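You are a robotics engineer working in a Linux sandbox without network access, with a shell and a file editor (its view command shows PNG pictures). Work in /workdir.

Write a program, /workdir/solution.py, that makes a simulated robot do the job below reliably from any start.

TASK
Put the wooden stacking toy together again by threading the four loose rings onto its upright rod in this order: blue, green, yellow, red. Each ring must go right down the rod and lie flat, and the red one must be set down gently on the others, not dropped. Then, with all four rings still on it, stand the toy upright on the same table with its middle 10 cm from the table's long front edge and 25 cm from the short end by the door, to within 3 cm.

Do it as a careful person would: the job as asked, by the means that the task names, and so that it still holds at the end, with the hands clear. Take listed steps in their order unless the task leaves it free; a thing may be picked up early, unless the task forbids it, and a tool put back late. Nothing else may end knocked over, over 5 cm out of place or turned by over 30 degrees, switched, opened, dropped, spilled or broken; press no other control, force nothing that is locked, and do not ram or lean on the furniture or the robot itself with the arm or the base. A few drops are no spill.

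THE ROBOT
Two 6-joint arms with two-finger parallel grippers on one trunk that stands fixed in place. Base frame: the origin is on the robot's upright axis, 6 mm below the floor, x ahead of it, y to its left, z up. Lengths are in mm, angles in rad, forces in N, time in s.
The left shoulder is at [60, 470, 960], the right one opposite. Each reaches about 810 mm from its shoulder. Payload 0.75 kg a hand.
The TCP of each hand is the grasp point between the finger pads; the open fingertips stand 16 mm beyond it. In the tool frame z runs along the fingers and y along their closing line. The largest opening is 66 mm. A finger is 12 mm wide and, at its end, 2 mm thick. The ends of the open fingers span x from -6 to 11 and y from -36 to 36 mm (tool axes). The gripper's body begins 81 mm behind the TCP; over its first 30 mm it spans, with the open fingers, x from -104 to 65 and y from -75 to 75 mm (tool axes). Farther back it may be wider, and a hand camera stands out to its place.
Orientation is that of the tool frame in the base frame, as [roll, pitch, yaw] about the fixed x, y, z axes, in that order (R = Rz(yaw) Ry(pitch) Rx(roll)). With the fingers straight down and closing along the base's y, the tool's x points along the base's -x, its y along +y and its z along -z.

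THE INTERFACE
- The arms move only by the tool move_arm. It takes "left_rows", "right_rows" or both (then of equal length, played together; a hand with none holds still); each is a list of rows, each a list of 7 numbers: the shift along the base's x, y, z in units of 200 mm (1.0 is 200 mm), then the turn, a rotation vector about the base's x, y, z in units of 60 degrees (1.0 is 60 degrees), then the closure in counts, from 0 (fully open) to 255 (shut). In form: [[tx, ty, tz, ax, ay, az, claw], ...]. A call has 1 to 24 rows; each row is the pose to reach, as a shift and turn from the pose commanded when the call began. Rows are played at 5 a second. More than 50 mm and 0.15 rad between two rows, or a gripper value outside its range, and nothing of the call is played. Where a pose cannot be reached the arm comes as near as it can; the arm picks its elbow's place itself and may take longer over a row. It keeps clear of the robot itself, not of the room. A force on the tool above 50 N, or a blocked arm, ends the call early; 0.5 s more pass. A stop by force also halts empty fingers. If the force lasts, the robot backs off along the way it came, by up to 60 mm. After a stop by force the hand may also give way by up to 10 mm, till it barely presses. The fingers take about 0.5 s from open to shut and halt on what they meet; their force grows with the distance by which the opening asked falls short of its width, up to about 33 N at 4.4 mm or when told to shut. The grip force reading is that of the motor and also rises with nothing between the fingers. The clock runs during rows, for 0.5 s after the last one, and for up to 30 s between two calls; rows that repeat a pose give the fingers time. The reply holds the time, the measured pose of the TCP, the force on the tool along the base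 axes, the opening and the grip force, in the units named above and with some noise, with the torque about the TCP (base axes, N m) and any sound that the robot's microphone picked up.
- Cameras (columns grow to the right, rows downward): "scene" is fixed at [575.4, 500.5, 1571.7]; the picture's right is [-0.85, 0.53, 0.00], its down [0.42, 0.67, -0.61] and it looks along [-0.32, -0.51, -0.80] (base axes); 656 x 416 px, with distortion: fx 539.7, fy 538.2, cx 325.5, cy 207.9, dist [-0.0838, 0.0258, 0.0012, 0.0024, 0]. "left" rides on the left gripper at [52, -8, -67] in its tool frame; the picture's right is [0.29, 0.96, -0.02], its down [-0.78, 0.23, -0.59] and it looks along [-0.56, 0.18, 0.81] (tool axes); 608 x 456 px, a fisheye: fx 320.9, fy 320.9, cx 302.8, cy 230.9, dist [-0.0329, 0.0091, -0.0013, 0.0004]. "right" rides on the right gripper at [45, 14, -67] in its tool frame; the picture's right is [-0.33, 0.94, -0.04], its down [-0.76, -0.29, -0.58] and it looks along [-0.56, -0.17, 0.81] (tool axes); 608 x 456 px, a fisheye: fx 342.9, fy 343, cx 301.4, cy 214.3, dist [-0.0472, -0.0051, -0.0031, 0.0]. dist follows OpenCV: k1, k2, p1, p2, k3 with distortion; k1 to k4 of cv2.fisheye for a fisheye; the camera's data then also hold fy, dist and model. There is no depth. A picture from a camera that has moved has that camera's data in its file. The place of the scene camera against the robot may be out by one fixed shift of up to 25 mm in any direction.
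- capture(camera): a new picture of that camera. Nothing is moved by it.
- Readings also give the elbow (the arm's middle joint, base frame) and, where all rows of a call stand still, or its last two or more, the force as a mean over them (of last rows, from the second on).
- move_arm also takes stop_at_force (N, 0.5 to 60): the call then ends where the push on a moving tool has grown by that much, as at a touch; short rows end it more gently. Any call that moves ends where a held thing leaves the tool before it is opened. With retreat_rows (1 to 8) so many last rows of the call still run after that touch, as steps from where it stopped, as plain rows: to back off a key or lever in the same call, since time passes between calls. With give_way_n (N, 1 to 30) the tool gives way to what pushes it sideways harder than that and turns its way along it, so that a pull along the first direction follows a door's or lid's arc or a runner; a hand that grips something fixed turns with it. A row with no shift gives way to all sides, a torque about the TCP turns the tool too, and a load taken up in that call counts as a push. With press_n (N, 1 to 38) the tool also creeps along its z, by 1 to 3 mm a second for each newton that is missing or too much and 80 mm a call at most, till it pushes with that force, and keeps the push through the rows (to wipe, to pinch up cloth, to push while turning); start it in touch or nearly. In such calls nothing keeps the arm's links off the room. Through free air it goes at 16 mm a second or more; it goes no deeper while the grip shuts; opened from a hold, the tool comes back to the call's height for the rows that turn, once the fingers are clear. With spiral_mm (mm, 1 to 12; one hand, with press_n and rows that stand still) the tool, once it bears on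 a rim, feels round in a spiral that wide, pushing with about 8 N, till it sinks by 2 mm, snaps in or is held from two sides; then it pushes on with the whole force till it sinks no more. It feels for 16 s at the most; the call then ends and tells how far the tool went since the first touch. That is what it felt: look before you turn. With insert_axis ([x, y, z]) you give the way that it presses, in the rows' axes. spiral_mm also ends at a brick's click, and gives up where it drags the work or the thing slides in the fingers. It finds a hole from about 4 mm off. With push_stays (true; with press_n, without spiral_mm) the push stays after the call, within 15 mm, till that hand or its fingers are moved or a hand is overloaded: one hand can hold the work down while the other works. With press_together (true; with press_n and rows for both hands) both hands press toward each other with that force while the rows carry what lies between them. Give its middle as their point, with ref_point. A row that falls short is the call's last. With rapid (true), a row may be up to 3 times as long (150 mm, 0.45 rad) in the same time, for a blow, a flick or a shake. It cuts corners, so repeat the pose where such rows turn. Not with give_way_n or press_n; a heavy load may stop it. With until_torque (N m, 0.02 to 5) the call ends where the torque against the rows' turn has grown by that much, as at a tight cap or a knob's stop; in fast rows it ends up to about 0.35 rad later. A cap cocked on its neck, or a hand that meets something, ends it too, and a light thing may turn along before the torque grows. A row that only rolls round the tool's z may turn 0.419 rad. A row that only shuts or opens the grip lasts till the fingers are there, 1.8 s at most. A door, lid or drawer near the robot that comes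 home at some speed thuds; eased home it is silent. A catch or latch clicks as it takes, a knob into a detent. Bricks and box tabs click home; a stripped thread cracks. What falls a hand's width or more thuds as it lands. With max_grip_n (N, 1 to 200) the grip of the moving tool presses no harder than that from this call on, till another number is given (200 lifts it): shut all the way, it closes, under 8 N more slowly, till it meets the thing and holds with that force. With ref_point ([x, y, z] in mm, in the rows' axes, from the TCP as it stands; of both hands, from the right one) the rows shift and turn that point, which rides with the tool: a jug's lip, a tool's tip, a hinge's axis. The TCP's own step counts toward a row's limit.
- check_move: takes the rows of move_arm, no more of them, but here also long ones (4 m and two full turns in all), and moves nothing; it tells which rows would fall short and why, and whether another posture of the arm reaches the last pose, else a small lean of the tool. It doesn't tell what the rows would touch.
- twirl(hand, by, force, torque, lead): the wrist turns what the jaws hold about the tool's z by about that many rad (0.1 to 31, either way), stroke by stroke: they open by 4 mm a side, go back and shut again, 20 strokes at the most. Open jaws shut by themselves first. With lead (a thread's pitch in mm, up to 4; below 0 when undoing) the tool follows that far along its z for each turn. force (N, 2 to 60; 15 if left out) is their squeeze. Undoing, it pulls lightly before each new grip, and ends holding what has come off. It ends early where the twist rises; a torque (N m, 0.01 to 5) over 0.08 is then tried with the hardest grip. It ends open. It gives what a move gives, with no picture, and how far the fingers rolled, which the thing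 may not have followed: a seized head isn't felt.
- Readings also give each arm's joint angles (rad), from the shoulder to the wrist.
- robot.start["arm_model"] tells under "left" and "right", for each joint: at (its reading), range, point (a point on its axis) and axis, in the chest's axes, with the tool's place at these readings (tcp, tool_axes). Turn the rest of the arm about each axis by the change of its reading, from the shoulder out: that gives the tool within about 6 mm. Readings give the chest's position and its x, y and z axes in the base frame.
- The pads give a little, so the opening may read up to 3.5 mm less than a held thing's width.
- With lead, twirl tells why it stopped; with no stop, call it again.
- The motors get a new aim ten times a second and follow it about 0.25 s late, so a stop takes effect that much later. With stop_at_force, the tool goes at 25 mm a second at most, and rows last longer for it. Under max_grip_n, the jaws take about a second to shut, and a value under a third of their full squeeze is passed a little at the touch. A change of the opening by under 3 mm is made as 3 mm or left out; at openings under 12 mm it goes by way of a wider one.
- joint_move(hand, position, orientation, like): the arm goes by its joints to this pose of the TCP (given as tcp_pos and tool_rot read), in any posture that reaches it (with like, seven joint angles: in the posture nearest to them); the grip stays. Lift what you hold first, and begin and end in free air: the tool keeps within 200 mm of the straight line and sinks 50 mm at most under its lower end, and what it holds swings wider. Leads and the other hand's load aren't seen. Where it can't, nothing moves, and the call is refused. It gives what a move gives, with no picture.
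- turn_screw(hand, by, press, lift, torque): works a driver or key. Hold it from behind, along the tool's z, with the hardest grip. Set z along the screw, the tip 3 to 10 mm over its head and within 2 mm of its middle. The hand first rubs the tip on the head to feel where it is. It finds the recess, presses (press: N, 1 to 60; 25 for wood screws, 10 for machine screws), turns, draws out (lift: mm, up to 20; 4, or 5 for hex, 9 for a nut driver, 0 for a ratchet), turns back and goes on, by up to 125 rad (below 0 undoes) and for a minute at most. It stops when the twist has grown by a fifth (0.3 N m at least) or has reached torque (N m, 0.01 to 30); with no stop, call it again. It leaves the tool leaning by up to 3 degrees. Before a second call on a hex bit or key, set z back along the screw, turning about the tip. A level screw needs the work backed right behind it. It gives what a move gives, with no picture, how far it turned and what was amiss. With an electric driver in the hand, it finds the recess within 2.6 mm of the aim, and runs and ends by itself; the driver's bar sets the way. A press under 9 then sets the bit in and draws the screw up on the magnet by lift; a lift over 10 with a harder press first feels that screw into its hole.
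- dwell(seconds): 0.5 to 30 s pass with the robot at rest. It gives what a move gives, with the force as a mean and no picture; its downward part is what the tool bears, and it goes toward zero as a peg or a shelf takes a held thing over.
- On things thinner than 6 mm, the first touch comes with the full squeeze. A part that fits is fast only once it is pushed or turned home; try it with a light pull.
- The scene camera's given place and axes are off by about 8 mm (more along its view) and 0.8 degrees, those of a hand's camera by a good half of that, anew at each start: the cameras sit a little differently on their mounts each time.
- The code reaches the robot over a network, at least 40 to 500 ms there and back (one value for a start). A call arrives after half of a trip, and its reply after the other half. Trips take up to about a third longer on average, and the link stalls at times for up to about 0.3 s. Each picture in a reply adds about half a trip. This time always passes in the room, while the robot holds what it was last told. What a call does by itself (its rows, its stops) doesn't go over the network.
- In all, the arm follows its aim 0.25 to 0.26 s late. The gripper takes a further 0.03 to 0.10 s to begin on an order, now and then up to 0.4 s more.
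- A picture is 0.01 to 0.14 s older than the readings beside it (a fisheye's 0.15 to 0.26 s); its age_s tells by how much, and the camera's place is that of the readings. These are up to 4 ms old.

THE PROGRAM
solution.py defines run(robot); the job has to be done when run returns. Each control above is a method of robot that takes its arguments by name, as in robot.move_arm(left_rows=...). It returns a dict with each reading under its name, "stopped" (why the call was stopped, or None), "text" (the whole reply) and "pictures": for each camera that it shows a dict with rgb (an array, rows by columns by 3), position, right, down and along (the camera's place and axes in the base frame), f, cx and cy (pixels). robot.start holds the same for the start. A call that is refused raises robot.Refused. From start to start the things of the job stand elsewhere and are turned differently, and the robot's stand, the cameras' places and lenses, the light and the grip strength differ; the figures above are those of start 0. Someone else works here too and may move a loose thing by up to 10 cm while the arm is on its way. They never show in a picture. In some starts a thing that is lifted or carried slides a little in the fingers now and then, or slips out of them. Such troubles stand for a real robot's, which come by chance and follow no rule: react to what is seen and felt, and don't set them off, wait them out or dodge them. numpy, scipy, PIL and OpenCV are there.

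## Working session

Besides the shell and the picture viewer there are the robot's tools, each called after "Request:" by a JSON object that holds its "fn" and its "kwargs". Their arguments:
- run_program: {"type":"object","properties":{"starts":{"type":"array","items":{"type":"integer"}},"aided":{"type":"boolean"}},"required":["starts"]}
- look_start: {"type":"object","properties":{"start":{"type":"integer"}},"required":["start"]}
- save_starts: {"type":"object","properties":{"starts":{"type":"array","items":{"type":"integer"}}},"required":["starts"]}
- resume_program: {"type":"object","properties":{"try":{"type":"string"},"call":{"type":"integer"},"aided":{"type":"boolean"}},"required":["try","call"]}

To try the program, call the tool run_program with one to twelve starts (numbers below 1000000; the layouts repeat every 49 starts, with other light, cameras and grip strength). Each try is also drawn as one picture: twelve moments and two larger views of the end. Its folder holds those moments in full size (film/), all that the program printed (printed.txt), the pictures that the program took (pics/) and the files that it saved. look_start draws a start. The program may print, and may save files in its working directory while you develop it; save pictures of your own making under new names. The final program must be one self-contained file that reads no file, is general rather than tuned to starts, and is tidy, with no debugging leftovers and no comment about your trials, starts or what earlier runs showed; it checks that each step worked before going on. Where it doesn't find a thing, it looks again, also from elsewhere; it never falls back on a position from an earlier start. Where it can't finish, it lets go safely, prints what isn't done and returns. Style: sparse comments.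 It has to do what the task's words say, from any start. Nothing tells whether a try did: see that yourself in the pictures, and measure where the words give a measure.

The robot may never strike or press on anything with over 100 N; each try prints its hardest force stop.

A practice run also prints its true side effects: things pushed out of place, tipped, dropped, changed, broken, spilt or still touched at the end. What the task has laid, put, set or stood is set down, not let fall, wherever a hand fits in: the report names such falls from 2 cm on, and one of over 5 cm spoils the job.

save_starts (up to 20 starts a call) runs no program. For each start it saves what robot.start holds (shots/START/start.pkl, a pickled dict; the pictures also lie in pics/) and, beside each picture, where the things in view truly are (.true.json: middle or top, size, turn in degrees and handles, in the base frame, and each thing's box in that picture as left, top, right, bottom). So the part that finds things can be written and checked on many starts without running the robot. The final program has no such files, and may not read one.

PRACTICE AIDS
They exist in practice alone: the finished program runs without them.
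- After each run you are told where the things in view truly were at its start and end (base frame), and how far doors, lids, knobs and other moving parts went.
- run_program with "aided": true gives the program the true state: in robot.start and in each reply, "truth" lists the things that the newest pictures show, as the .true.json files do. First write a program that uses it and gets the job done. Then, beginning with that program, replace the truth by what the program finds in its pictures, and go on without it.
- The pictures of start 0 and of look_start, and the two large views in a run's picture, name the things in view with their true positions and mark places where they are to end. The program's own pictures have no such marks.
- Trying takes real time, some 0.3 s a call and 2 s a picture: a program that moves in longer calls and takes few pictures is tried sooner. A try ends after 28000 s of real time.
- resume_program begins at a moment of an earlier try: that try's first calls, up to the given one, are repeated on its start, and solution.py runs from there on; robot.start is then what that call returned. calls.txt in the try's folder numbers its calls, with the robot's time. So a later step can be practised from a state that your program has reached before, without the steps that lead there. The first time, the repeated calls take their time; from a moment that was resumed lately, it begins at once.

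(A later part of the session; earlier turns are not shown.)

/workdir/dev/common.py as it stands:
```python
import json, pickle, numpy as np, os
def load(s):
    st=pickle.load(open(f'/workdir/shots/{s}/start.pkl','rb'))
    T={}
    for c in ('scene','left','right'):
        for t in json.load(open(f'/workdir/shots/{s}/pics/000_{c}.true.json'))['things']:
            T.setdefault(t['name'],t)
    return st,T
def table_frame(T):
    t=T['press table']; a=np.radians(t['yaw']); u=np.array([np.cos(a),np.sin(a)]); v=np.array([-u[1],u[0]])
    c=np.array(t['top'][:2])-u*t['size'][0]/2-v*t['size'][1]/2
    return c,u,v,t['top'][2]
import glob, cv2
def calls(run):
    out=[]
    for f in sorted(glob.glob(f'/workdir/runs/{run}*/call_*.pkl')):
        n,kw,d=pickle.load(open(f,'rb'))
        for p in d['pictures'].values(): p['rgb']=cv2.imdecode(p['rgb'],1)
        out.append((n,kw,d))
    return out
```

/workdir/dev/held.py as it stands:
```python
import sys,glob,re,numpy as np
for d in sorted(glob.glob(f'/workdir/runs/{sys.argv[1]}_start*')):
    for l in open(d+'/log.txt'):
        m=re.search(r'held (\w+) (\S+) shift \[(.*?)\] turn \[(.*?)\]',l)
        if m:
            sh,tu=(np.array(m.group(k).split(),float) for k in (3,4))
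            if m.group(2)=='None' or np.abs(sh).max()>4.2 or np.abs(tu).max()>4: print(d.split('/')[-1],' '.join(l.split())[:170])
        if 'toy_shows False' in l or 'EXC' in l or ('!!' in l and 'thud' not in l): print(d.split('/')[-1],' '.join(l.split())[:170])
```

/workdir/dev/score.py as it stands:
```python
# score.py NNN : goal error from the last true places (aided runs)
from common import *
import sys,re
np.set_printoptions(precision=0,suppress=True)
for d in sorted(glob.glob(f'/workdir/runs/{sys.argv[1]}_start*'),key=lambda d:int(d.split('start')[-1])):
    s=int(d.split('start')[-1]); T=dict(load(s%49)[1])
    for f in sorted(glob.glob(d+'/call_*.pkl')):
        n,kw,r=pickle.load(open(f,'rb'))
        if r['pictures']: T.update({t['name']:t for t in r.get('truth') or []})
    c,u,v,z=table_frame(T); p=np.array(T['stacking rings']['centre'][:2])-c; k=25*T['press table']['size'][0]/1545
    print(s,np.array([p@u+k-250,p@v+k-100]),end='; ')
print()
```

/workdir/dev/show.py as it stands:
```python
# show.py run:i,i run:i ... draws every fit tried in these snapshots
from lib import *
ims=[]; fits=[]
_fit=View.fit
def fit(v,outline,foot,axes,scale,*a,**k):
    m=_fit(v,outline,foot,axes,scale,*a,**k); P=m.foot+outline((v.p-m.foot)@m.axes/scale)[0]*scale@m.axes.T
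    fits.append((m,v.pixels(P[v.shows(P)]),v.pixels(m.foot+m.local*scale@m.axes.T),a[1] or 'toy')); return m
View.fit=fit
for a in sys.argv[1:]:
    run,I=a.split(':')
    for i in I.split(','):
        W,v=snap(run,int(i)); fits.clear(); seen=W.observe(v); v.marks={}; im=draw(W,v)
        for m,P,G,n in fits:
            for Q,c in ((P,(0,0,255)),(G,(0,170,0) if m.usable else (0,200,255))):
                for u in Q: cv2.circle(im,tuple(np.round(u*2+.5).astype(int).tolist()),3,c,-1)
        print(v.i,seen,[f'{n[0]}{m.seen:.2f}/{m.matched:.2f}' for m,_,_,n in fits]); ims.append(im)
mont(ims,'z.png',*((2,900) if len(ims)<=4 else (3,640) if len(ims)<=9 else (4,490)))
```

Request:
{"fn": "run_program", "kwargs": {"starts": [31,34,36,37,38,39,40,41,42,43,44,45], "aided": true}}

```text
start 31: the program ran to its end; ended at 245 s after 144 calls; force stops 0; side effects: none; picture: runs/020_start31/film.png
truly, at the start (base frame, mm): blue ring middle [364.0, 210.0, 733.0], turned 142.0 degrees; stacking rings middle [280.0, 301.0, 788.0], turned 156.0 degrees; green ring middle [442.0, 141.0, 733.0], turned 142.0 degrees; yellow ring middle [526.0, 69.0, 733.0], turned -25.0 degrees; red ring middle [470.0, 269.0, 733.0], turned -124.0 degrees; press table top [1025.0, 66.0, 722.0], turned -38.0 degrees; heat press platen middle [654.0, 470.0, 987.0], turned to 49.9 degrees (shut 0.0, open 50.0); heat press middle [660.0, 438.0, 800.0], turned -38.0 degrees
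truly, at the end (base frame, mm): blue ring middle [443.0, 194.0, 745.0], turned 146.0 degrees; stacking rings middle [444.0, 195.0, 788.0], turned 158.0 degrees; green ring middle [445.0, 194.0, 766.0], turned 145.0 degrees; yellow ring middle [445.0, 194.0, 787.0], turned -12.0 degrees; red ring middle [446.0, 194.0, 808.0], turned -134.0 degrees; press table top [1025.0, 66.0, 722.0], turned -38.0 degrees; heat press platen middle [654.0, 470.0, 987.0], turned to 49.9 degrees (shut 0.0, open 50.0)
truly, parts that move: heat press platen turns from 0 (shut) to 50 (open) degrees: 49.9 at the start, 49.9 to 49.9 on the way, 49.9 at the end; heat press power switch turns from 0 (shut) to 48 (open) degrees: -0 at the start, -0 to -0 on the way, -0 at the end
Done: all four rings are on the toy, and it stands at its place.

start 34: the program ran to its end; ended at 346 s after 178 calls; force stops 0; side effects: none; picture: runs/020_start34/film.png
truly, at the start (base frame, mm): blue ring middle [412.0, 89.0, 767.0], turned 132.0 degrees; stacking rings middle [341.0, 197.0, 823.0], turned -128.0 degrees; green ring middle [481.0, 7.0, 767.0], turned 132.0 degrees; yellow ring middle [563.0, -104.0, 767.0], turned 124.0 degrees; red ring middle [527.0, 108.0, 767.0], turned 46.0 degrees; press table top [1058.0, -172.0, 756.0], turned -48.0 degrees
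truly, at the end (base frame, mm): blue ring middle [483.0, 70.0, 780.0], turned 137.0 degrees; stacking rings middle [483.0, 69.0, 823.0], turned -128.0 degrees; green ring middle [483.0, 67.0, 801.0], turned 137.0 degrees; yellow ring middle [481.0, 69.0, 823.0], turned 132.0 degrees; red ring middle [484.0, 68.0, 844.0], turned 41.0 degrees
truly, parts that move: heat press platen turns from 0 (shut) to 50 (open) degrees: 49.9 at the start, 49.9 to 49.9 on the way, 49.9 at the end; heat press power switch turns from 0 (shut) to 48 (open) degrees: -0 at the start, -0 to -0 on the way, -0 at the end
Done: all four rings are on the toy, and it stands at its place.

start 36: the program ran to its end; ended at 345 s after 164 calls; force stops 0; side effects: none; picture: runs/020_start36/film.png
truly, at the start (base frame, mm): blue ring middle [383.0, 126.0, 777.0], turned 139.0 degrees; stacking rings middle [306.0, 230.0, 835.0], turned 136.0 degrees; green ring middle [461.0, 52.0, 777.0], turned 139.0 degrees; yellow ring middle [536.0, -28.0, 777.0], turned 138.0 degrees; red ring middle [509.0, 163.0, 777.0], turned 120.0 degrees; press table top [1063.0, -50.0, 766.0], turned -41.0 degrees; heat press platen middle [696.0, 386.0, 1044.0], turned to 49.9 degrees (shut 0.0, open 50.0)
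truly, at the end (base frame, mm): blue ring middle [459.0, 116.0, 791.0], turned 145.0 degrees; stacking rings middle [459.0, 116.0, 835.0], turned 138.0 degrees; green ring middle [460.0, 114.0, 812.0], turned 138.0 degrees; yellow ring middle [461.0, 116.0, 834.0], turned 143.0 degrees; red ring middle [460.0, 116.0, 856.0], turned 112.0 degrees; press table top [1063.0, -50.0, 766.0], turned -41.0 degrees; heat press platen middle [696.0, 386.0, 1044.0], turned to 49.9 degrees (shut 0.0, open 50.0)
truly, parts that move: heat press platen turns from 0 (shut) to 50 (open) degrees: 49.9 at the start, 49.9 to 49.9 on the way, 49.9 at the end; heat press power switch turns from 0 (shut) to 48 (open) degrees: -0 at the start, -0 to -0 on the way, -0 at the end
Trying again: the yellow ring has moved.
Done: all four rings are on the toy, and it stands at its place.

start 37: the program ran to its end; ended at 354 s after 170 calls; force stops 0; side effects: none; picture: runs/020_start37/film.png
truly, at the start (base frame, mm): blue ring middle [406.0, 148.0, 772.0], turned 140.0 degrees; stacking rings middle [320.0, 246.0, 830.0], turned 131.0 degrees; green ring middle [484.0, 75.0, 772.0], turned 140.0 degrees; yellow ring middle [587.0, 8.0, 772.0], turned 96.0 degrees; red ring middle [533.0, 188.0, 772.0], turned 108.0 degrees; heat press platen middle [712.0, 405.0, 1039.0], turned to 49.9 degrees (shut 0.0, open 50.0)
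truly, at the end (base frame, mm): blue ring middle [480.0, 140.0, 786.0], turned 144.0 degrees; stacking rings middle [481.0, 138.0, 830.0], turned 134.0 degrees; green ring middle [482.0, 137.0, 807.0], turned 151.0 degrees; yellow ring middle [483.0, 137.0, 829.0], turned 134.0 degrees; red ring middle [483.0, 138.0, 851.0], turned 101.0 degrees; press table top [1082.0, -26.0, 761.0], turned -40.0 degrees
truly, parts that move: heat press platen turns from 0 (shut) to 50 (open) degrees: 49.9 at the start, 49.9 to 49.9 on the way, 49.9 at the end; heat press power switch turns from 0 (shut) to 48 (open) degrees: -0 at the start, -0 to -0 on the way, -0 at the end
Done: all four rings are on the toy, and it stands at its place.

start 38: the program ran to its end; ended at 418 s after 202 calls; force stops 0; side effects: none; picture: runs/020_start38/film.png
truly, at the start (base frame, mm): blue ring middle [460.0, -1.0, 778.0], turned 140.0 degrees; stacking rings middle [381.0, 95.0, 836.0], turned 140.0 degrees; green ring middle [540.0, -75.0, 778.0], turned 140.0 degrees; yellow ring middle [623.0, -154.0, 778.0], turned 51.0 degrees; red ring middle [565.0, 50.0, 778.0], turned 40.0 degrees; press table top [1149.0, -177.0, 767.0], turned -40.0 degrees
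truly, at the end (base frame, mm): blue ring middle [529.0, -11.0, 791.0], turned 141.0 degrees; stacking rings middle [530.0, -10.0, 836.0], turned 143.0 degrees; green ring middle [529.0, -12.0, 813.0], turned 152.0 degrees; yellow ring middle [529.0, -12.0, 835.0], turned 48.0 degrees; red ring middle [528.0, -13.0, 857.0], turned 33.0 degrees; press table top [1149.0, -177.0, 767.0], turned -40.0 degrees
truly, parts that move: heat press platen turns from 0 (shut) to 50 (open) degrees: 49.9 at the start, 49.9 to 49.9 on the way, 49.9 at the end; heat press power switch turns from 0 (shut) to 48 (open) degrees: -0 at the start, -0 to -0 on the way, -0 at the end
Done: all four rings are on the toy, and it stands at its place.

start 39: the program ran to its end; ended at 309 s after 174 calls; force stops 0; side effects: none; picture: runs/020_start39/film.png
truly, at the start (base frame, mm): blue ring middle [328.0, 120.0, 746.0], turned 137.0 degrees; stacking rings middle [256.0, 218.0, 801.0], turned 147.0 degrees; green ring middle [401.0, 45.0, 746.0], turned 137.0 degrees; yellow ring middle [478.0, -29.0, 746.0], turned -34.0 degrees; red ring middle [424.0, 167.0, 746.0], turned -145.0 degrees; press table top [976.0, -82.0, 736.0], turned -43.0 degrees; heat press platen middle [634.0, 352.0, 1001.0], turned to 49.9 degrees (shut 0.0, open 50.0); heat press power switch middle [622.0, 104.0, 813.0], turned to -0.0 degrees (shut 0.0, open 48.0); heat press middle [637.0, 319.0, 813.0], turned -43.0 degrees
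truly, at the end (base frame, mm): blue ring middle [406.0, 103.0, 759.0], turned 135.0 degrees; stacking rings middle [406.0, 104.0, 801.0], turned 152.0 degrees; green ring middle [408.0, 103.0, 779.0], turned 140.0 degrees; yellow ring middle [408.0, 103.0, 800.0], turned -33.0 degrees; red ring middle [406.0, 103.0, 821.0], turned -154.0 degrees; press table top [976.0, -82.0, 736.0], turned -43.0 degrees; heat press platen middle [634.0, 352.0, 1001.0], turned to 49.9 degrees (shut 0.0, open 50.0)
truly, parts that move: heat press platen turns from 0 (shut) to 50 (open) degrees: 49.9 at the start, 49.9 to 49.9 on the way, 49.9 at the end; heat press power switch turns from 0 (shut) to 48 (open) degrees: -0 at the start, -0 to -0 on the way, -0 at the end; dial turns from 0 (shut) to 355 (open) degrees: 0 at the start, 0 to 0 on the way, 0 at the end
Trying again: the blue ring did not go onto the rod.
Done: all four rings are on the toy, and it stands at its place.

start 40: the program ran to its end; ended at 328 s after 177 calls; force stops 0; side effects: none; picture: runs/020_start40/film.png
truly, at the start (base frame, mm): blue ring middle [378.0, 140.0, 761.0], turned 140.0 degrees; stacking rings middle [293.0, 237.0, 817.0], turned 146.0 degrees; green ring middle [456.0, 68.0, 761.0], turned 140.0 degrees; yellow ring middle [535.0, -28.0, 761.0], turned 159.0 degrees; red ring middle [495.0, 175.0, 761.0], turned 20.0 degrees; press table top [1047.0, -33.0, 751.0], turned -40.0 degrees; heat press platen middle [678.0, 390.0, 1019.0], turned to 49.9 degrees (shut 0.0, open 50.0)
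truly, at the end (base frame, mm): blue ring middle [458.0, 132.0, 774.0], turned 144.0 degrees; stacking rings middle [457.0, 131.0, 817.0], turned 149.0 degrees; green ring middle [458.0, 132.0, 795.0], turned 140.0 degrees; yellow ring middle [455.0, 129.0, 816.0], turned 173.0 degrees; red ring middle [457.0, 131.0, 837.0], turned 13.0 degrees; press table top [1047.0, -33.0, 751.0], turned -40.0 degrees; heat press platen middle [678.0, 390.0, 1019.0], turned to 49.9 degrees (shut 0.0, open 50.0)
truly, parts that move: heat press platen turns from 0 (shut) to 50 (open) degrees: 49.9 at the start, 49.9 to 49.9 on the way, 49.9 at the end; heat press power switch turns from 0 (shut) to 48 (open) degrees: -0 at the start, -0 to -0 on the way, -0 at the end; dial turns from 0 (shut) to 355 (open) degrees: 0 at the start, 0 to 0 on the way, 0 at the end
Done: all four rings are on the toy, and it stands at its place.

start 41: the program ran to its end; ended at 243 s after 141 calls; force stops 0; side effects: none; picture: runs/020_start41/film.png
truly, at the start (base frame, mm): blue ring middle [392.0, -212.0, 749.0], turned 90.0 degrees; stacking rings middle [409.0, -82.0, 806.0], turned 102.0 degrees; green ring middle [388.0, -320.0, 749.0], turned 90.0 degrees; yellow ring middle [423.0, -429.0, 749.0], turned -101.0 degrees; red ring middle [505.0, -265.0, 749.0], turned -113.0 degrees; heat press power switch middle [595.0, -445.0, 818.0], turned to -0.0 degrees (shut 0.0, open 48.0); taped coaster middle [441.0, -548.0, 740.0], turned 109.0 degrees; wrapped mug middle [441.0, -688.0, 786.0], turned -134.0 degrees
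truly, at the end (base frame, mm): blue ring middle [429.0, -268.0, 762.0], turned 86.0 degrees; stacking rings middle [430.0, -270.0, 806.0], turned 83.0 degrees; green ring middle [430.0, -270.0, 784.0], turned 96.0 degrees; yellow ring middle [430.0, -271.0, 805.0], turned -75.0 degrees; red ring middle [431.0, -269.0, 827.0], turned -116.0 degrees; taped coaster middle [441.0, -548.0, 740.0], turned 109.0 degrees; heat press power switch middle [595.0, -445.0, 818.0], turned to -0.0 degrees (shut 0.0, open 48.0); wrapped mug middle [441.0, -688.0, 786.0], turned -134.0 degrees
truly, parts that move: heat press power switch turns from 0 (shut) to 48 (open) degrees: -0 at the start, -0 to -0 on the way, -0 at the end; heat press platen turns from 0 (shut) to 50 (open) degrees: 49.9 at the start, 49.9 to 49.9 on the way, 49.9 at the end
Done: all four rings are on the toy, and it stands at its place.

start 42: the program ran to its end; ended at 279 s after 164 calls; force stops 0; side effects: none; picture: runs/020_start42/film.png
truly, at the start (base frame, mm): blue ring middle [385.0, 180.0, 790.0], turned 139.0 degrees; stacking rings middle [298.0, 277.0, 848.0], turned 131.0 degrees; green ring middle [464.0, 105.0, 790.0], turned 139.0 degrees; yellow ring middle [587.0, 27.0, 790.0], turned 144.0 degrees; red ring middle [504.0, 220.0, 790.0], turned -169.0 degrees; heat press platen middle [697.0, 437.0, 1059.0], turned to 49.9 degrees (shut 0.0, open 50.0)
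truly, at the end (base frame, mm): blue ring middle [455.0, 173.0, 804.0], turned 146.0 degrees; stacking rings middle [454.0, 173.0, 848.0], turned 134.0 degrees; green ring middle [456.0, 172.0, 826.0], turned 147.0 degrees; yellow ring middle [455.0, 171.0, 848.0], turned 146.0 degrees; red ring middle [455.0, 173.0, 870.0], turned -176.0 degrees; press table top [1071.0, -3.0, 779.0], turned -41.0 degrees; heat press platen middle [697.0, 437.0, 1059.0], turned to 49.9 degrees (shut 0.0, open 50.0)
truly, parts that move: heat press platen turns from 0 (shut) to 50 (open) degrees: 49.9 at the start, 49.9 to 49.9 on the way, 49.9 at the end; heat press power switch turns from 0 (shut) to 48 (open) degrees: -0 at the start, -0 to -0 on the way, -0 at the end
Done: all four rings are on the toy, and it stands at its place.

start 43: the program ran to its end; ended at 387 s after 202 calls; force stops 0; side effects: none; picture: runs/020_start43/film.png
truly, at the start (base frame, mm): blue ring middle [433.0, -27.0, 781.0], turned 129.0 degrees; stacking rings middle [365.0, 94.0, 839.0], turned 110.0 degrees; green ring middle [498.0, -116.0, 781.0], turned 129.0 degrees; yellow ring middle [595.0, -221.0, 781.0], turned -165.0 degrees; red ring middle [556.0, 2.0, 781.0], turned 78.0 degrees; press table top [1079.0, -332.0, 771.0], turned -51.0 degrees
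truly, at the end (base frame, mm): blue ring middle [500.0, -45.0, 795.0], turned 132.0 degrees; stacking rings middle [500.0, -46.0, 839.0], turned 112.0 degrees; green ring middle [499.0, -46.0, 817.0], turned 153.0 degrees; yellow ring middle [500.0, -46.0, 839.0], turned -139.0 degrees; red ring middle [503.0, -46.0, 861.0], turned 71.0 degrees; press table top [1079.0, -332.0, 771.0], turned -51.0 degrees
truly, parts that move: heat press platen turns from 0 (shut) to 50 (open) degrees: 49.9 at the start, 49.9 to 49.9 on the way, 49.9 at the end; heat press power switch turns from 0 (shut) to 48 (open) degrees: -0 at the start, -0 to -0 on the way, -0 at the end; mug press left jaw slides from 0 (shut) to 9 (open) mm: 0 at the start, 0 to 0 on the way, 0 at the end; dial turns from 0 (shut) to 355 (open) degrees: 0 at the start, 0 to 0 on the way, 0 at the end
Done: all four rings are on the toy, and it stands at its place.

start 44: the program ran to its end; ended at 393 s after 185 calls; force stops 0; side effects: none; picture: runs/020_start44/film.png
truly, at the start (base frame, mm): blue ring middle [392.0, 124.0, 749.0], turned 141.0 degrees; stacking rings middle [314.0, 217.0, 805.0], turned 141.0 degrees; green ring middle [470.0, 54.0, 749.0], turned 141.0 degrees; yellow ring middle [583.0, 5.0, 749.0], turned -151.0 degrees; red ring middle [511.0, 186.0, 749.0], turned -81.0 degrees; press table top [1053.0, -36.0, 739.0], turned -39.0 degrees; heat press platen middle [683.0, 374.0, 1005.0], turned to 49.9 degrees (shut 0.0, open 50.0)
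truly, at the end (base frame, mm): blue ring middle [469.0, 115.0, 762.0], turned 145.0 degrees; stacking rings middle [470.0, 116.0, 805.0], turned 142.0 degrees; green ring middle [469.0, 114.0, 783.0], turned 134.0 degrees; yellow ring middle [472.0, 114.0, 804.0], turned -165.0 degrees; red ring middle [472.0, 115.0, 825.0], turned -90.0 degrees; press table top [1053.0, -36.0, 739.0], turned -39.0 degrees; heat press platen middle [683.0, 374.0, 1005.0], turned to 49.9 degrees (shut 0.0, open 50.0)
truly, parts that move: heat press platen turns from 0 (shut) to 50 (open) degrees: 49.9 at the start, 49.9 to 49.9 on the way, 49.9 at the end; heat press power switch turns from 0 (shut) to 48 (open) degrees: -0 at the start, -0 to -0 on the way, -0 at the end; dial turns from 0 (shut) to 355 (open) degrees: 0 at the start, 0 to 0 on the way, 0 at the end; mug press left jaw slides from 0 (shut) to 8 (open) mm: 0 at the start, 0 to 0 on the way, 0 at the end
Trying again: the green ring has moved.
Done: all four rings are on the toy, and it stands at its place.

start 45: the program ran to its end; ended at 314 s after 185 calls; force stops 0; side effects: none; picture: runs/020_start45/film.png
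truly, at the start (base frame, mm): blue ring middle [395.0, 80.0, 750.0], turned 131.0 degrees; stacking rings middle [327.0, 187.0, 807.0], turned 113.0 degrees; green ring middle [461.0, -3.0, 750.0], turned 131.0 degrees; yellow ring middle [557.0, -71.0, 750.0], turned 142.0 degrees; red ring middle [527.0, 104.0, 750.0], turned 5.0 degrees; press table top [1028.0, -188.0, 739.0], turned -49.0 degrees
truly, at the end (base frame, mm): blue ring middle [470.0, 57.0, 763.0], turned 135.0 degrees; stacking rings middle [469.0, 57.0, 807.0], turned 115.0 degrees; green ring middle [470.0, 57.0, 784.0], turned 132.0 degrees; yellow ring middle [469.0, 55.0, 806.0], turned 164.0 degrees; red ring middle [470.0, 56.0, 827.0], turned -10.0 degrees; press table top [1028.0, -188.0, 739.0], turned -49.0 degrees
truly, parts that move: heat press platen turns from 0 (shut) to 50 (open) degrees: 49.9 at the start, 49.9 to 49.9 on the way, 49.9 at the end; heat press power switch turns from 0 (shut) to 48 (open) degrees: -0 at the start, -0 to -0 on the way, -0 at the end
Trying again: the yellow ring has moved.
Done: all four rings are on the toy, and it stands at its place.
```

```bash
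cd /workdir/dev && python3 score.py 020; python3 held.py 020 | cut -c1-190; grep -h "hangs True" ../runs/020_*/log.txt; grep -h "hangs False" ../runs/020_*/log.txt | wc -l; grep -B22 -A6 "EXC" ../runs/020_start39/log.txt | cut -c1-190
```

```text
31 [ 7. -2.]; 34 [ 8. -8.]; 36 [ 9. -3.]; 37 [7. 1.]; 38 [ 6. -2.]; 39 [ 8. -5.]; 40 [8. 0.]; 41 [ 7. -9.]; 42 [ 7. -7.]; 43 [ 8. -5.]; 44 [ 4. -2.]; 45 [ 7. -4.]; 
020_start36 [ 89 180] EXC Trouble('the yellow ring has moved')
020_start39 [ 31 58] held blue 0.67/0.93 shift [-1.8 0.3 2.1] turn [ 0. -7.1 -0. ] tip 11.8 w 38.4 err [-1.4 0.9 -1.1] tilt 7 7.3 to rod [-61. -51. 20.5]
020_start39 [ 34 63] held blue 0.66/0.98 shift [-1.7 0.4 2. ] turn [-0.3 -6.2 0.1] tip 11.4 w 38.4 err [-1.2 0.7 -2. ] tilt 1 1.2 to rod [ 0. -2. 8.5]
020_start39 [ 37 68] held blue 0.66/0.95 shift [-1.8 0.3 2. ] turn [-0. -6.3 0. ] tip 11.6 w 38.4 err [-1.3 0.1 -1.5] tilt 1 0.2 to rod [ 1. 0. -11.5]
020_start39 [ 37 68] toy_shows False 0 0.00
020_start39 [ 37 68] EXC Trouble('the blue ring did not go onto the rod')
020_start39 [ 42 76] held blue 0.66/0.88 shift [-1.9 0.2 2.4] turn [-0.2 -7. 0. ] tip 11.9 w 38.4 err [-2.6 0.4 -2. ] tilt 7 7.1 to rod [ 75. -99. -94.5]
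020_start43 [174 325] held red 0.89/0.60 shift [-0.1 0.4 1.5] turn [-1.2 4.1 0.6] tip 4.6 w 57.5 err [-1.2 2.6 -1.8] tilt 4 0.8 to rod [-1. -1. -9.5]
020_start44 [ 49 102] EXC Trouble('the green ring has moved')
020_start45 [108 184] EXC Trouble('the yellow ring has moved')
020_start45 [123 208] held yellow 0.64/0.98 shift [-1.6 -0.5 1.7] turn [-0.2 -6. 0. ] tip 11.8 w 27.8 err [-4.5 1.6 1.7] tilt 6 5.9 to rod [59. 53. 20.5]
020_start45 [126 212] held yellow 0.64/0.95 shift [-1.6 -0.4 1.9] turn [-0.5 -6.1 0.1] tip 12.1 w 27.8 err [-4.4 0.4 0.9] tilt 1 0.2 to rod [0. 0. 9.5]
020_start45 [129 217] held yellow 0.64/0.98 shift [-1.6 -0.5 1.8] turn [-0.4 -5.9 0.1] tip 12.0 w 27.8 err [-3.9 0.8 1.5] tilt 1 0.0 to rod [ 0. 0. -11.5]
47
[ 19    36] stack blue
[ 19    36]  take left Grip(blue tilt 12 side -1 w 41.2)
[ 22    43]   open_to 54.2 -> 54.0
[ 23    45]   go l [350.3 138.5 795.1] err [-1.4  0.3 -1.5] [0.3 0.3 0.1] w 54.0
[ 24    45]   see l b0.89/0.84[-2.1  0. ] g0.70/0.97[-2.6  0.5] y0.75/0.95[-3.9  0.1] r0.58/0.76[-3.  -0.1] [734.2  99.7  -0.4]
[ 25    48]   go l [349.9 138.9 778.9] err [-1.2 -0.3  0.1] [ 0.2  0.3 -0. ] w 54.0
[ 26    50]   go l [350.9 137.5 761.8] err [-1.1 -1.  -0.6] [0.3 0.2 0.1] w 54.0
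[ 27    51]   open_to 0 -> 39.1
[ 28    53]   go l [350.9 137.5 799.8] err [0.3 0.2 1.3] [-0.1 -0.2  0. ] w 38.8
[ 28    53]  thread left
[ 28    53]   aim_at_rod left
[ 31    58]    held blue 0.67/0.93 shift [-1.8  0.3  2.1] turn [ 0.  -7.1 -0. ] tip 11.8 w 38.4 err [-1.4  0.9 -1.1] tilt 7 7.3 to rod [-61.  -51.   20.5]
[ 31    58]    see l y0.77/0.96[-3.9 -0.1] r!0.47/0.63 t0.81/0.76[-1.1 -0.5] [734.5  99.7  -0.6]
[ 33    63]    go l [280.4 233.9 902.8] err [-0.3 -0.8 -0.1] [0.2 0.1 0.1] w 38.4
[ 34    63]    held blue 0.66/0.98 shift [-1.7  0.4  2. ] turn [-0.3 -6.2  0.1] tip 11.4 w 38.4 err [-1.2  0.7 -2. ] tilt 1 1.2 to rod [ 0.  -2.   8.5]
[ 34    63]    see l g0.30/0.84[-2.7  0.3] y0.91/0.82[-3.8 -0.2] t!0.49/0.66 [734.4  99.7  -0.5]
[ 34    63]    toy_shows True 0 0.00
[ 35    66]    go l [280.3 234.1 896.5] err [-0.3  0.  -0.8] [0.2 0.  0. ] w 38.4
[ 36    68]   go l [280.3 234.1 883.1] err [ 0.5  0.8 -0.1] [ 0.2 -0.1  0. ] w 38.4
[ 37    68]   held blue 0.66/0.95 shift [-1.8  0.3  2. ] turn [-0.  -6.3  0. ] tip 11.6 w 38.4 err [-1.3  0.1 -1.5] tilt 1 0.2 to rod [  1.    0.  -11.5]
[ 37    68]   see l g0.45/0.92[-2.8  0.2] y0.88/0.90[-4.  -0.3] t*0.47/0.81[-14.6  44.1] [734.4  99.6  -0.6]
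[ 37    68]   toy_shows False 0 0.00
[ 37    68]   EXC Trouble('the blue ring did not go onto the rod')
[ 37    68] let_go
[ 38    71]  go l [281.  234.8 915.7] err [ 0.3 -0.1  0.7] [0.1 0.2 0. ] w 38.4
[ 38    71]  set_down left [326.4 119.6 734.4]
[ 42    76]   held blue 0.66/0.88 shift [-1.9  0.2  2.4] turn [-0.2 -7.   0. ] tip 11.9 w 38.4 err [-2.6  0.4 -2. ] tilt 7 7.1 to rod [ 75.  -99.  -94.5]
[ 42    76]   see l y0.81/0.94[-4.1 -0.6] r0.80/0.82[-3.5 -0.6] [735.1  99.7  -0.5]
[ 43    79]   go l [351.4 137.1 777.7] err [ 1.4  1.5 -0.9] [0.1 0.  0.4] w 38.4
```

```bash
cd /workdir/dev && python3 show.py 020_start39:31,34,37 020_start43:174
```

```text
39:31 {'yellow', 'toy', 'blue'} ['b0.67/0.93', 'b0.67/0.93', 'b0.67/0.93', 'b0.66/0.93', 'g0.22/1.00', 'g0.22/1.00', 'y0.77/0.96', 'y0.77/0.96', 'r0.47/0.63', 'r0.47/0.63', 't0.81/0.76', 't0.81/0.76']
39:34 {'yellow', 'blue'} ['b0.66/0.98', 'b0.66/0.93', 'b0.66/0.98', 'b0.66/0.95', 'g0.30/0.84', 'g0.30/0.84', 'y0.91/0.82', 'y0.91/0.82', 'r0.17/0.64', 'r0.22/0.71', 't0.10/1.00', 't0.49/0.66']
39:37 {'green', 'yellow', 'toy', 'blue'} ['b0.66/0.95', 'b0.67/0.91', 'b0.67/0.95', 'b0.66/0.93', 'g0.45/0.92', 'g0.45/0.92', 'y0.88/0.90', 'y0.88/0.90', 'r0.25/0.56', 'r0.28/0.44', 't0.10/0.86', 't0.47/0.81']
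43:174 {'yellow', 'red'} ['r0.89/0.60', 'r0.89/0.54', 'r0.89/0.60', 'r0.92/0.42', 'y0.62/0.93', 'y0.62/0.93', 't0.28/0.90']
```

Request:
{"fn": "run_program", "kwargs": {"starts": [46,47,48,1001,2013,3027,4040,50505,60616,700727,800838,900949], "aided": true}}

```text
start 46: the program ran to its end; ended at 308 s after 180 calls; force stops 0; side effects: none; picture: runs/021_start46/film.png
truly, at the start (base frame, mm): blue ring middle [400.0, 103.0, 759.0], turned 129.0 degrees; stacking rings middle [331.0, 212.0, 816.0], turned 116.0 degrees; green ring middle [463.0, 16.0, 759.0], turned 129.0 degrees; yellow ring middle [575.0, -60.0, 759.0], turned 137.0 degrees; red ring middle [514.0, 148.0, 759.0], turned 177.0 degrees; press table top [1034.0, -193.0, 749.0], turned -51.0 degrees; heat press platen middle [751.0, 298.0, 1022.0], turned to 49.9 degrees (shut 0.0, open 50.0)
truly, at the end (base frame, mm): blue ring middle [470.0, 84.0, 772.0], turned 132.0 degrees; stacking rings middle [470.0, 83.0, 816.0], turned 117.0 degrees; green ring middle [472.0, 82.0, 794.0], turned 137.0 degrees; yellow ring middle [471.0, 80.0, 815.0], turned 159.0 degrees; red ring middle [470.0, 83.0, 837.0], turned 170.0 degrees; press table top [1034.0, -193.0, 749.0], turned -51.0 degrees
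truly, parts that move: heat press platen turns from 0 (shut) to 50 (open) degrees: 49.9 at the start, 49.9 to 49.9 on the way, 49.9 at the end; heat press power switch turns from 0 (shut) to 48 (open) degrees: -0 at the start, -0 to -0 on the way, -0 at the end; mug press left jaw slides from 0 (shut) to 8 (open) mm: 0 at the start, 0 to 0 on the way, 0 at the end
Done: all four rings are on the toy, and it stands at its place.

start 47: the program ran to its end; ended at 321 s after 187 calls; force stops 0; side effects: none; picture: runs/021_start47/film.png
truly, at the start (base frame, mm): blue ring middle [388.0, 92.0, 762.0], turned 133.0 degrees; stacking rings middle [298.0, 186.0, 820.0], turned -50.0 degrees; green ring middle [459.0, 10.0, 762.0], turned 133.0 degrees; yellow ring middle [559.0, -47.0, 762.0], turned -131.0 degrees; red ring middle [518.0, 109.0, 762.0], turned 33.0 degrees; press table top [1047.0, -158.0, 751.0], turned -47.0 degrees; heat press platen middle [724.0, 315.0, 1029.0], turned to 49.9 degrees (shut 0.0, open 50.0)
truly, at the end (base frame, mm): blue ring middle [461.0, 76.0, 775.0], turned 130.0 degrees; stacking rings middle [459.0, 75.0, 820.0], turned -43.0 degrees; green ring middle [461.0, 77.0, 797.0], turned 154.0 degrees; yellow ring middle [458.0, 73.0, 819.0], turned -115.0 degrees; red ring middle [460.0, 74.0, 841.0], turned 26.0 degrees; press table top [1047.0, -158.0, 751.0], turned -47.0 degrees
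truly, parts that move: heat press platen turns from 0 (shut) to 50 (open) degrees: 49.9 at the start, 49.9 to 49.9 on the way, 49.9 at the end; heat press power switch turns from 0 (shut) to 48 (open) degrees: -0 at the start, -0 to -0 on the way, -0 at the end; dial turns from 0 (shut) to 355 (open) degrees: 0 at the start, 0 to 0 on the way, 0 at the end
Trying again: the blue ring has moved.
Done: all four rings are on the toy, and it stands at its place.

start 48: the program ran to its end; ended at 348 s after 203 calls; force stops 0; side effects: none; picture: runs/021_start48/film.png
truly, at the start (base frame, mm): blue ring middle [444.0, 27.0, 772.0], turned 128.0 degrees; stacking rings middle [382.0, 140.0, 830.0], turned 118.0 degrees; green ring middle [506.0, -61.0, 772.0], turned 128.0 degrees; yellow ring middle [583.0, -166.0, 772.0], turned 52.0 degrees; red ring middle [572.0, 60.0, 772.0], turned 132.0 degrees; press table top [1082.0, -271.0, 761.0], turned -52.0 degrees
truly, at the end (base frame, mm): blue ring middle [513.0, 0.0, 785.0], turned 131.0 degrees; stacking rings middle [511.0, 0.0, 830.0], turned 118.0 degrees; green ring middle [510.0, -1.0, 807.0], turned 141.0 degrees; yellow ring middle [512.0, -3.0, 829.0], turned 76.0 degrees; red ring middle [510.0, -2.0, 851.0], turned 125.0 degrees; press table top [1082.0, -271.0, 761.0], turned -52.0 degrees
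truly, parts that move: heat press power switch turns from 0 (shut) to 48 (open) degrees: -0 at the start, -0 to -0 on the way, -0 at the end; heat press platen turns from 0 (shut) to 50 (open) degrees: 49.9 at the start, 49.9 to 49.9 on the way, 49.9 at the end
Done: all four rings are on the toy, and it stands at its place.

start 1001: the program ran to its end; ended at 248 s after 144 calls; force stops 0; side effects: none; picture: runs/021_start1001/film.png
truly, at the start (base frame, mm): blue ring middle [391.0, 172.0, 739.0], turned 140.0 degrees; stacking rings middle [314.0, 262.0, 794.0], turned 150.0 degrees; green ring middle [466.0, 102.0, 739.0], turned 140.0 degrees; yellow ring middle [566.0, 22.0, 739.0], turned -6.0 degrees; red ring middle [502.0, 233.0, 739.0], turned 138.0 degrees; press table top [1039.0, 7.0, 728.0], turned -40.0 degrees; heat press platen middle [684.0, 419.0, 995.0], turned to 49.9 degrees (shut 0.0, open 50.0)
truly, at the end (base frame, mm): blue ring middle [475.0, 158.0, 751.0], turned 144.0 degrees; stacking rings middle [474.0, 160.0, 794.0], turned 152.0 degrees; green ring middle [474.0, 158.0, 772.0], turned 142.0 degrees; yellow ring middle [474.0, 158.0, 793.0], turned -3.0 degrees; red ring middle [474.0, 159.0, 814.0], turned 129.0 degrees; press table top [1039.0, 7.0, 728.0], turned -40.0 degrees; heat press platen middle [684.0, 419.0, 995.0], turned to 49.9 degrees (shut 0.0, open 50.0)
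truly, parts that move: heat press platen turns from 0 (shut) to 50 (open) degrees: 49.9 at the start, 49.9 to 49.9 on the way, 49.9 at the end; heat press power switch turns from 0 (shut) to 48 (open) degrees: -0 at the start, -0 to -0 on the way, -0 at the end
Done: all four rings are on the toy, and it stands at its place.

start 2013: the program ran to its end; ended at 369 s after 180 calls; force stops 0; side effects: none; picture: runs/021_start2013/film.png
truly, at the start (base frame, mm): blue ring middle [422.0, 90.0, 751.0], turned 135.0 degrees; stacking rings middle [349.0, 191.0, 807.0], turned 146.0 degrees; green ring middle [492.0, 13.0, 751.0], turned 135.0 degrees; yellow ring middle [588.0, -84.0, 751.0], turned 50.0 degrees; red ring middle [520.0, 128.0, 751.0], turned 47.0 degrees; press table top [1061.0, -129.0, 741.0], turned -45.0 degrees; heat press platen middle [738.0, 315.0, 1009.0], turned to 49.9 degrees (shut 0.0, open 50.0)
truly, at the end (base frame, mm): blue ring middle [497.0, 72.0, 764.0], turned 141.0 degrees; stacking rings middle [498.0, 71.0, 807.0], turned 146.0 degrees; green ring middle [500.0, 70.0, 785.0], turned 138.0 degrees; yellow ring middle [498.0, 70.0, 806.0], turned 61.0 degrees; red ring middle [499.0, 70.0, 827.0], turned 40.0 degrees
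truly, parts that move: heat press platen turns from 0 (shut) to 50 (open) degrees: 49.9 at the start, 49.9 to 49.9 on the way, 49.9 at the end; heat press power switch turns from 0 (shut) to 48 (open) degrees: -0 at the start, -0 to -0 on the way, -0 at the end; mug press left jaw slides from 0 (shut) to 8 (open) mm: 0 at the start, 0 to 0 on the way, 0 at the end; dial turns from 0 (shut) to 355 (open) degrees: 0 at the start, 0 to 0 on the way, 0 at the end
Done: all four rings are on the toy, and it stands at its place.

start 3027: the program ran to its end; ended at 400 s after 201 calls; force stops 0; side effects: none; picture: runs/021_start3027/film.png
truly, at the start (base frame, mm): blue ring middle [460.0, -1.0, 778.0], turned 140.0 degrees; stacking rings middle [381.0, 95.0, 836.0], turned 140.0 degrees; green ring middle [540.0, -75.0, 778.0], turned 140.0 degrees; yellow ring middle [623.0, -154.0, 778.0], turned 51.0 degrees; red ring middle [565.0, 50.0, 778.0], turned 40.0 degrees; press table top [1149.0, -177.0, 767.0], turned -40.0 degrees
truly, at the end (base frame, mm): blue ring middle [532.0, -12.0, 791.0], turned 143.0 degrees; stacking rings middle [531.0, -13.0, 836.0], turned 143.0 degrees; green ring middle [530.0, -12.0, 813.0], turned 156.0 degrees; yellow ring middle [533.0, -14.0, 835.0], turned 71.0 degrees; red ring middle [531.0, -13.0, 857.0], turned 34.0 degrees; press table top [1149.0, -177.0, 767.0], turned -40.0 degrees
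truly, parts that move: heat press platen turns from 0 (shut) to 50 (open) degrees: 49.9 at the start, 49.9 to 49.9 on the way, 49.9 at the end; heat press power switch turns from 0 (shut) to 48 (open) degrees: -0 at the start, -0 to -0 on the way, -0 at the end
Done: all four rings are on the toy, and it stands at its place.

start 4040: the program ran to its end; ended at 307 s after 175 calls; force stops 0; side effects: none; picture: runs/021_start4040/film.png
truly, at the start (base frame, mm): blue ring middle [361.0, 128.0, 746.0], turned 142.0 degrees; stacking rings middle [281.0, 223.0, 802.0], turned 132.0 degrees; green ring middle [441.0, 58.0, 746.0], turned 142.0 degrees; yellow ring middle [542.0, -21.0, 746.0], turned -140.0 degrees; red ring middle [484.0, 172.0, 746.0], turned 67.0 degrees; press table top [1033.0, -18.0, 735.0], turned -38.0 degrees; heat press platen middle [655.0, 391.0, 1004.0], turned to 49.9 degrees (shut 0.0, open 50.0)
truly, at the end (base frame, mm): blue ring middle [436.0, 122.0, 759.0], turned 155.0 degrees; stacking rings middle [436.0, 121.0, 802.0], turned 138.0 degrees; green ring middle [437.0, 119.0, 780.0], turned 145.0 degrees; yellow ring middle [437.0, 119.0, 801.0], turned -126.0 degrees; red ring middle [438.0, 120.0, 822.0], turned 63.0 degrees; press table top [1033.0, -18.0, 735.0], turned -38.0 degrees; heat press platen middle [655.0, 391.0, 1004.0], turned to 49.9 degrees (shut 0.0, open 50.0)
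truly, parts that move: heat press platen turns from 0 (shut) to 50 (open) degrees: 49.9 at the start, 49.9 to 49.9 on the way, 49.9 at the end; heat press power switch turns from 0 (shut) to 48 (open) degrees: -0 at the start, -0 to -0 on the way, -0 at the end; dial turns from 0 (shut) to 355 (open) degrees: 0 at the start, 0 to 0 on the way, 0 at the end
Done: all four rings are on the toy, and it stands at its place.

start 50505: the program ran to its end; ended at 240 s after 143 calls; force stops 0; side effects: none; picture: runs/021_start50505/film.png
truly, at the start (base frame, mm): blue ring middle [381.0, 183.0, 758.0], turned 141.0 degrees; stacking rings middle [296.0, 277.0, 815.0], turned 142.0 degrees; green ring middle [460.0, 112.0, 758.0], turned 141.0 degrees; yellow ring middle [554.0, 36.0, 758.0], turned 35.0 degrees; red ring middle [486.0, 272.0, 758.0], turned -65.0 degrees; heat press platen middle [685.0, 448.0, 1021.0], turned to 49.9 degrees (shut 0.0, open 50.0)
truly, at the end (base frame, mm): blue ring middle [457.0, 175.0, 771.0], turned 144.0 degrees; stacking rings middle [458.0, 173.0, 815.0], turned 145.0 degrees; green ring middle [459.0, 172.0, 793.0], turned 155.0 degrees; yellow ring middle [458.0, 173.0, 814.0], turned 39.0 degrees; red ring middle [459.0, 174.0, 836.0], turned -135.0 degrees
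truly, parts that move: heat press platen turns from 0 (shut) to 50 (open) degrees: 49.9 at the start, 49.9 to 49.9 on the way, 49.9 at the end; heat press power switch turns from 0 (shut) to 48 (open) degrees: -0 at the start, -0 to -0 on the way, -0 at the end
Done: all four rings are on the toy, and it stands at its place.

start 60616: the program ran to its end; ended at 291 s after 147 calls; force stops 0; side effects: none; picture: runs/021_start60616/film.png
truly, at the start (base frame, mm): blue ring middle [391.0, 129.0, 760.0], turned 134.0 degrees; stacking rings middle [309.0, 227.0, 817.0], turned 43.0 degrees; green ring middle [463.0, 48.0, 760.0], turned 134.0 degrees; yellow ring middle [531.0, -24.0, 760.0], turned 148.0 degrees; red ring middle [522.0, 149.0, 760.0], turned 156.0 degrees; press table top [1049.0, -111.0, 749.0], turned -46.0 degrees; heat press platen middle [717.0, 352.0, 1022.0], turned to 49.9 degrees (shut 0.0, open 50.0)
truly, at the end (base frame, mm): blue ring middle [464.0, 112.0, 773.0], turned 141.0 degrees; stacking rings middle [465.0, 114.0, 817.0], turned 45.0 degrees; green ring middle [463.0, 113.0, 794.0], turned 142.0 degrees; yellow ring middle [464.0, 113.0, 816.0], turned 173.0 degrees; red ring middle [464.0, 111.0, 837.0], turned 148.0 degrees; press table top [1049.0, -111.0, 749.0], turned -46.0 degrees
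truly, parts that move: heat press platen turns from 0 (shut) to 50 (open) degrees: 49.9 at the start, 49.9 to 49.9 on the way, 49.9 at the end; heat press power switch turns from 0 (shut) to 48 (open) degrees: -0 at the start, -0 to -0 on the way, -0 at the end
Done: all four rings are on the toy, and it stands at its place.

start 700727: the program ran to its end; ended at 423 s after 225 calls; force stops 0; side effects: none; picture: runs/021_start700727/film.png
truly, at the start (base frame, mm): blue ring middle [426.0, 52.0, 741.0], turned 132.0 degrees; stacking rings middle [356.0, 157.0, 797.0], turned 137.0 degrees; green ring middle [491.0, -27.0, 741.0], turned 132.0 degrees; yellow ring middle [588.0, -110.0, 741.0], turned 63.0 degrees; red ring middle [547.0, 72.0, 741.0], turned 144.0 degrees; press table top [1045.0, -197.0, 731.0], turned -48.0 degrees
truly, at the end (base frame, mm): blue ring middle [507.0, 27.0, 754.0], turned 132.0 degrees; stacking rings middle [507.0, 25.0, 797.0], turned 125.0 degrees; green ring middle [508.0, 23.0, 775.0], turned 131.0 degrees; yellow ring middle [508.0, 23.0, 796.0], turned 83.0 degrees; red ring middle [508.0, 23.0, 817.0], turned 137.0 degrees; press table top [1045.0, -197.0, 731.0], turned -48.0 degrees
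truly, parts that move: heat press platen turns from 0 (shut) to 50 (open) degrees: 49.9 at the start, 49.9 to 49.9 on the way, 49.9 at the end; heat press power switch turns from 0 (shut) to 48 (open) degrees: -0 at the start, -0 to -0 on the way, -0 at the end; dial turns from 0 (shut) to 355 (open) degrees: 0 at the start, 0 to 0 on the way, 0 at the end; mug press left jaw slides from 0 (shut) to 8 (open) mm: 0 at the start, 0 to 0 on the way, 0 at the end
Trying again: the rod was not seen.
Done: all four rings are on the toy, and it stands at its place.

start 800838: the program ran to its end; ended at 248 s after 144 calls; force stops 0; side effects: none; picture: runs/021_start800838/film.png
truly, at the start (base frame, mm): blue ring middle [364.0, 210.0, 733.0], turned 142.0 degrees; stacking rings middle [280.0, 301.0, 788.0], turned 156.0 degrees; green ring middle [442.0, 141.0, 733.0], turned 142.0 degrees; yellow ring middle [526.0, 69.0, 733.0], turned -25.0 degrees; red ring middle [470.0, 269.0, 733.0], turned -124.0 degrees; heat press platen middle [654.0, 470.0, 987.0], turned to 49.9 degrees (shut 0.0, open 50.0)
truly, at the end (base frame, mm): blue ring middle [442.0, 197.0, 745.0], turned 143.0 degrees; stacking rings middle [442.0, 198.0, 788.0], turned 157.0 degrees; green ring middle [444.0, 198.0, 766.0], turned 148.0 degrees; yellow ring middle [443.0, 196.0, 787.0], turned -18.0 degrees; red ring middle [444.0, 198.0, 808.0], turned -134.0 degrees; heat press platen middle [654.0, 470.0, 987.0], turned to 49.9 degrees (shut 0.0, open 50.0)
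truly, parts that move: heat press platen turns from 0 (shut) to 50 (open) degrees: 49.9 at the start, 49.9 to 49.9 on the way, 49.9 at the end; heat press power switch turns from 0 (shut) to 48 (open) degrees: -0 at the start, -0 to -0 on the way, -0 at the end
Done: all four rings are on the toy, and it stands at its place.

start 900949: the program ran to its end; ended at 322 s after 148 calls; force stops 0; side effects: none; picture: runs/021_start900949/film.png
truly, at the start (base frame, mm): blue ring middle [381.0, 183.0, 758.0], turned 141.0 degrees; stacking rings middle [296.0, 277.0, 815.0], turned 142.0 degrees; green ring middle [460.0, 112.0, 758.0], turned 141.0 degrees; yellow ring middle [554.0, 36.0, 758.0], turned 35.0 degrees; red ring middle [486.0, 272.0, 758.0], turned -65.0 degrees; heat press platen middle [685.0, 448.0, 1021.0], turned to 49.9 degrees (shut 0.0, open 50.0); heat press middle [691.0, 415.0, 828.0], turned -39.0 degrees
truly, at the end (base frame, mm): blue ring middle [455.0, 174.0, 771.0], turned 144.0 degrees; stacking rings middle [456.0, 175.0, 815.0], turned 143.0 degrees; green ring middle [456.0, 173.0, 793.0], turned 146.0 degrees; yellow ring middle [457.0, 175.0, 814.0], turned 41.0 degrees; red ring middle [456.0, 172.0, 836.0], turned -137.0 degrees; press table top [1059.0, 28.0, 748.0], turned -39.0 degrees
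truly, parts that move: heat press platen turns from 0 (shut) to 50 (open) degrees: 49.9 at the start, 49.9 to 49.9 on the way, 49.9 at the end; heat press power switch turns from 0 (shut) to 48 (open) degrees: -0 at the start, -0 to -0 on the way, -0 at the end
Done: all four rings are on the toy, and it stands at its place.
```

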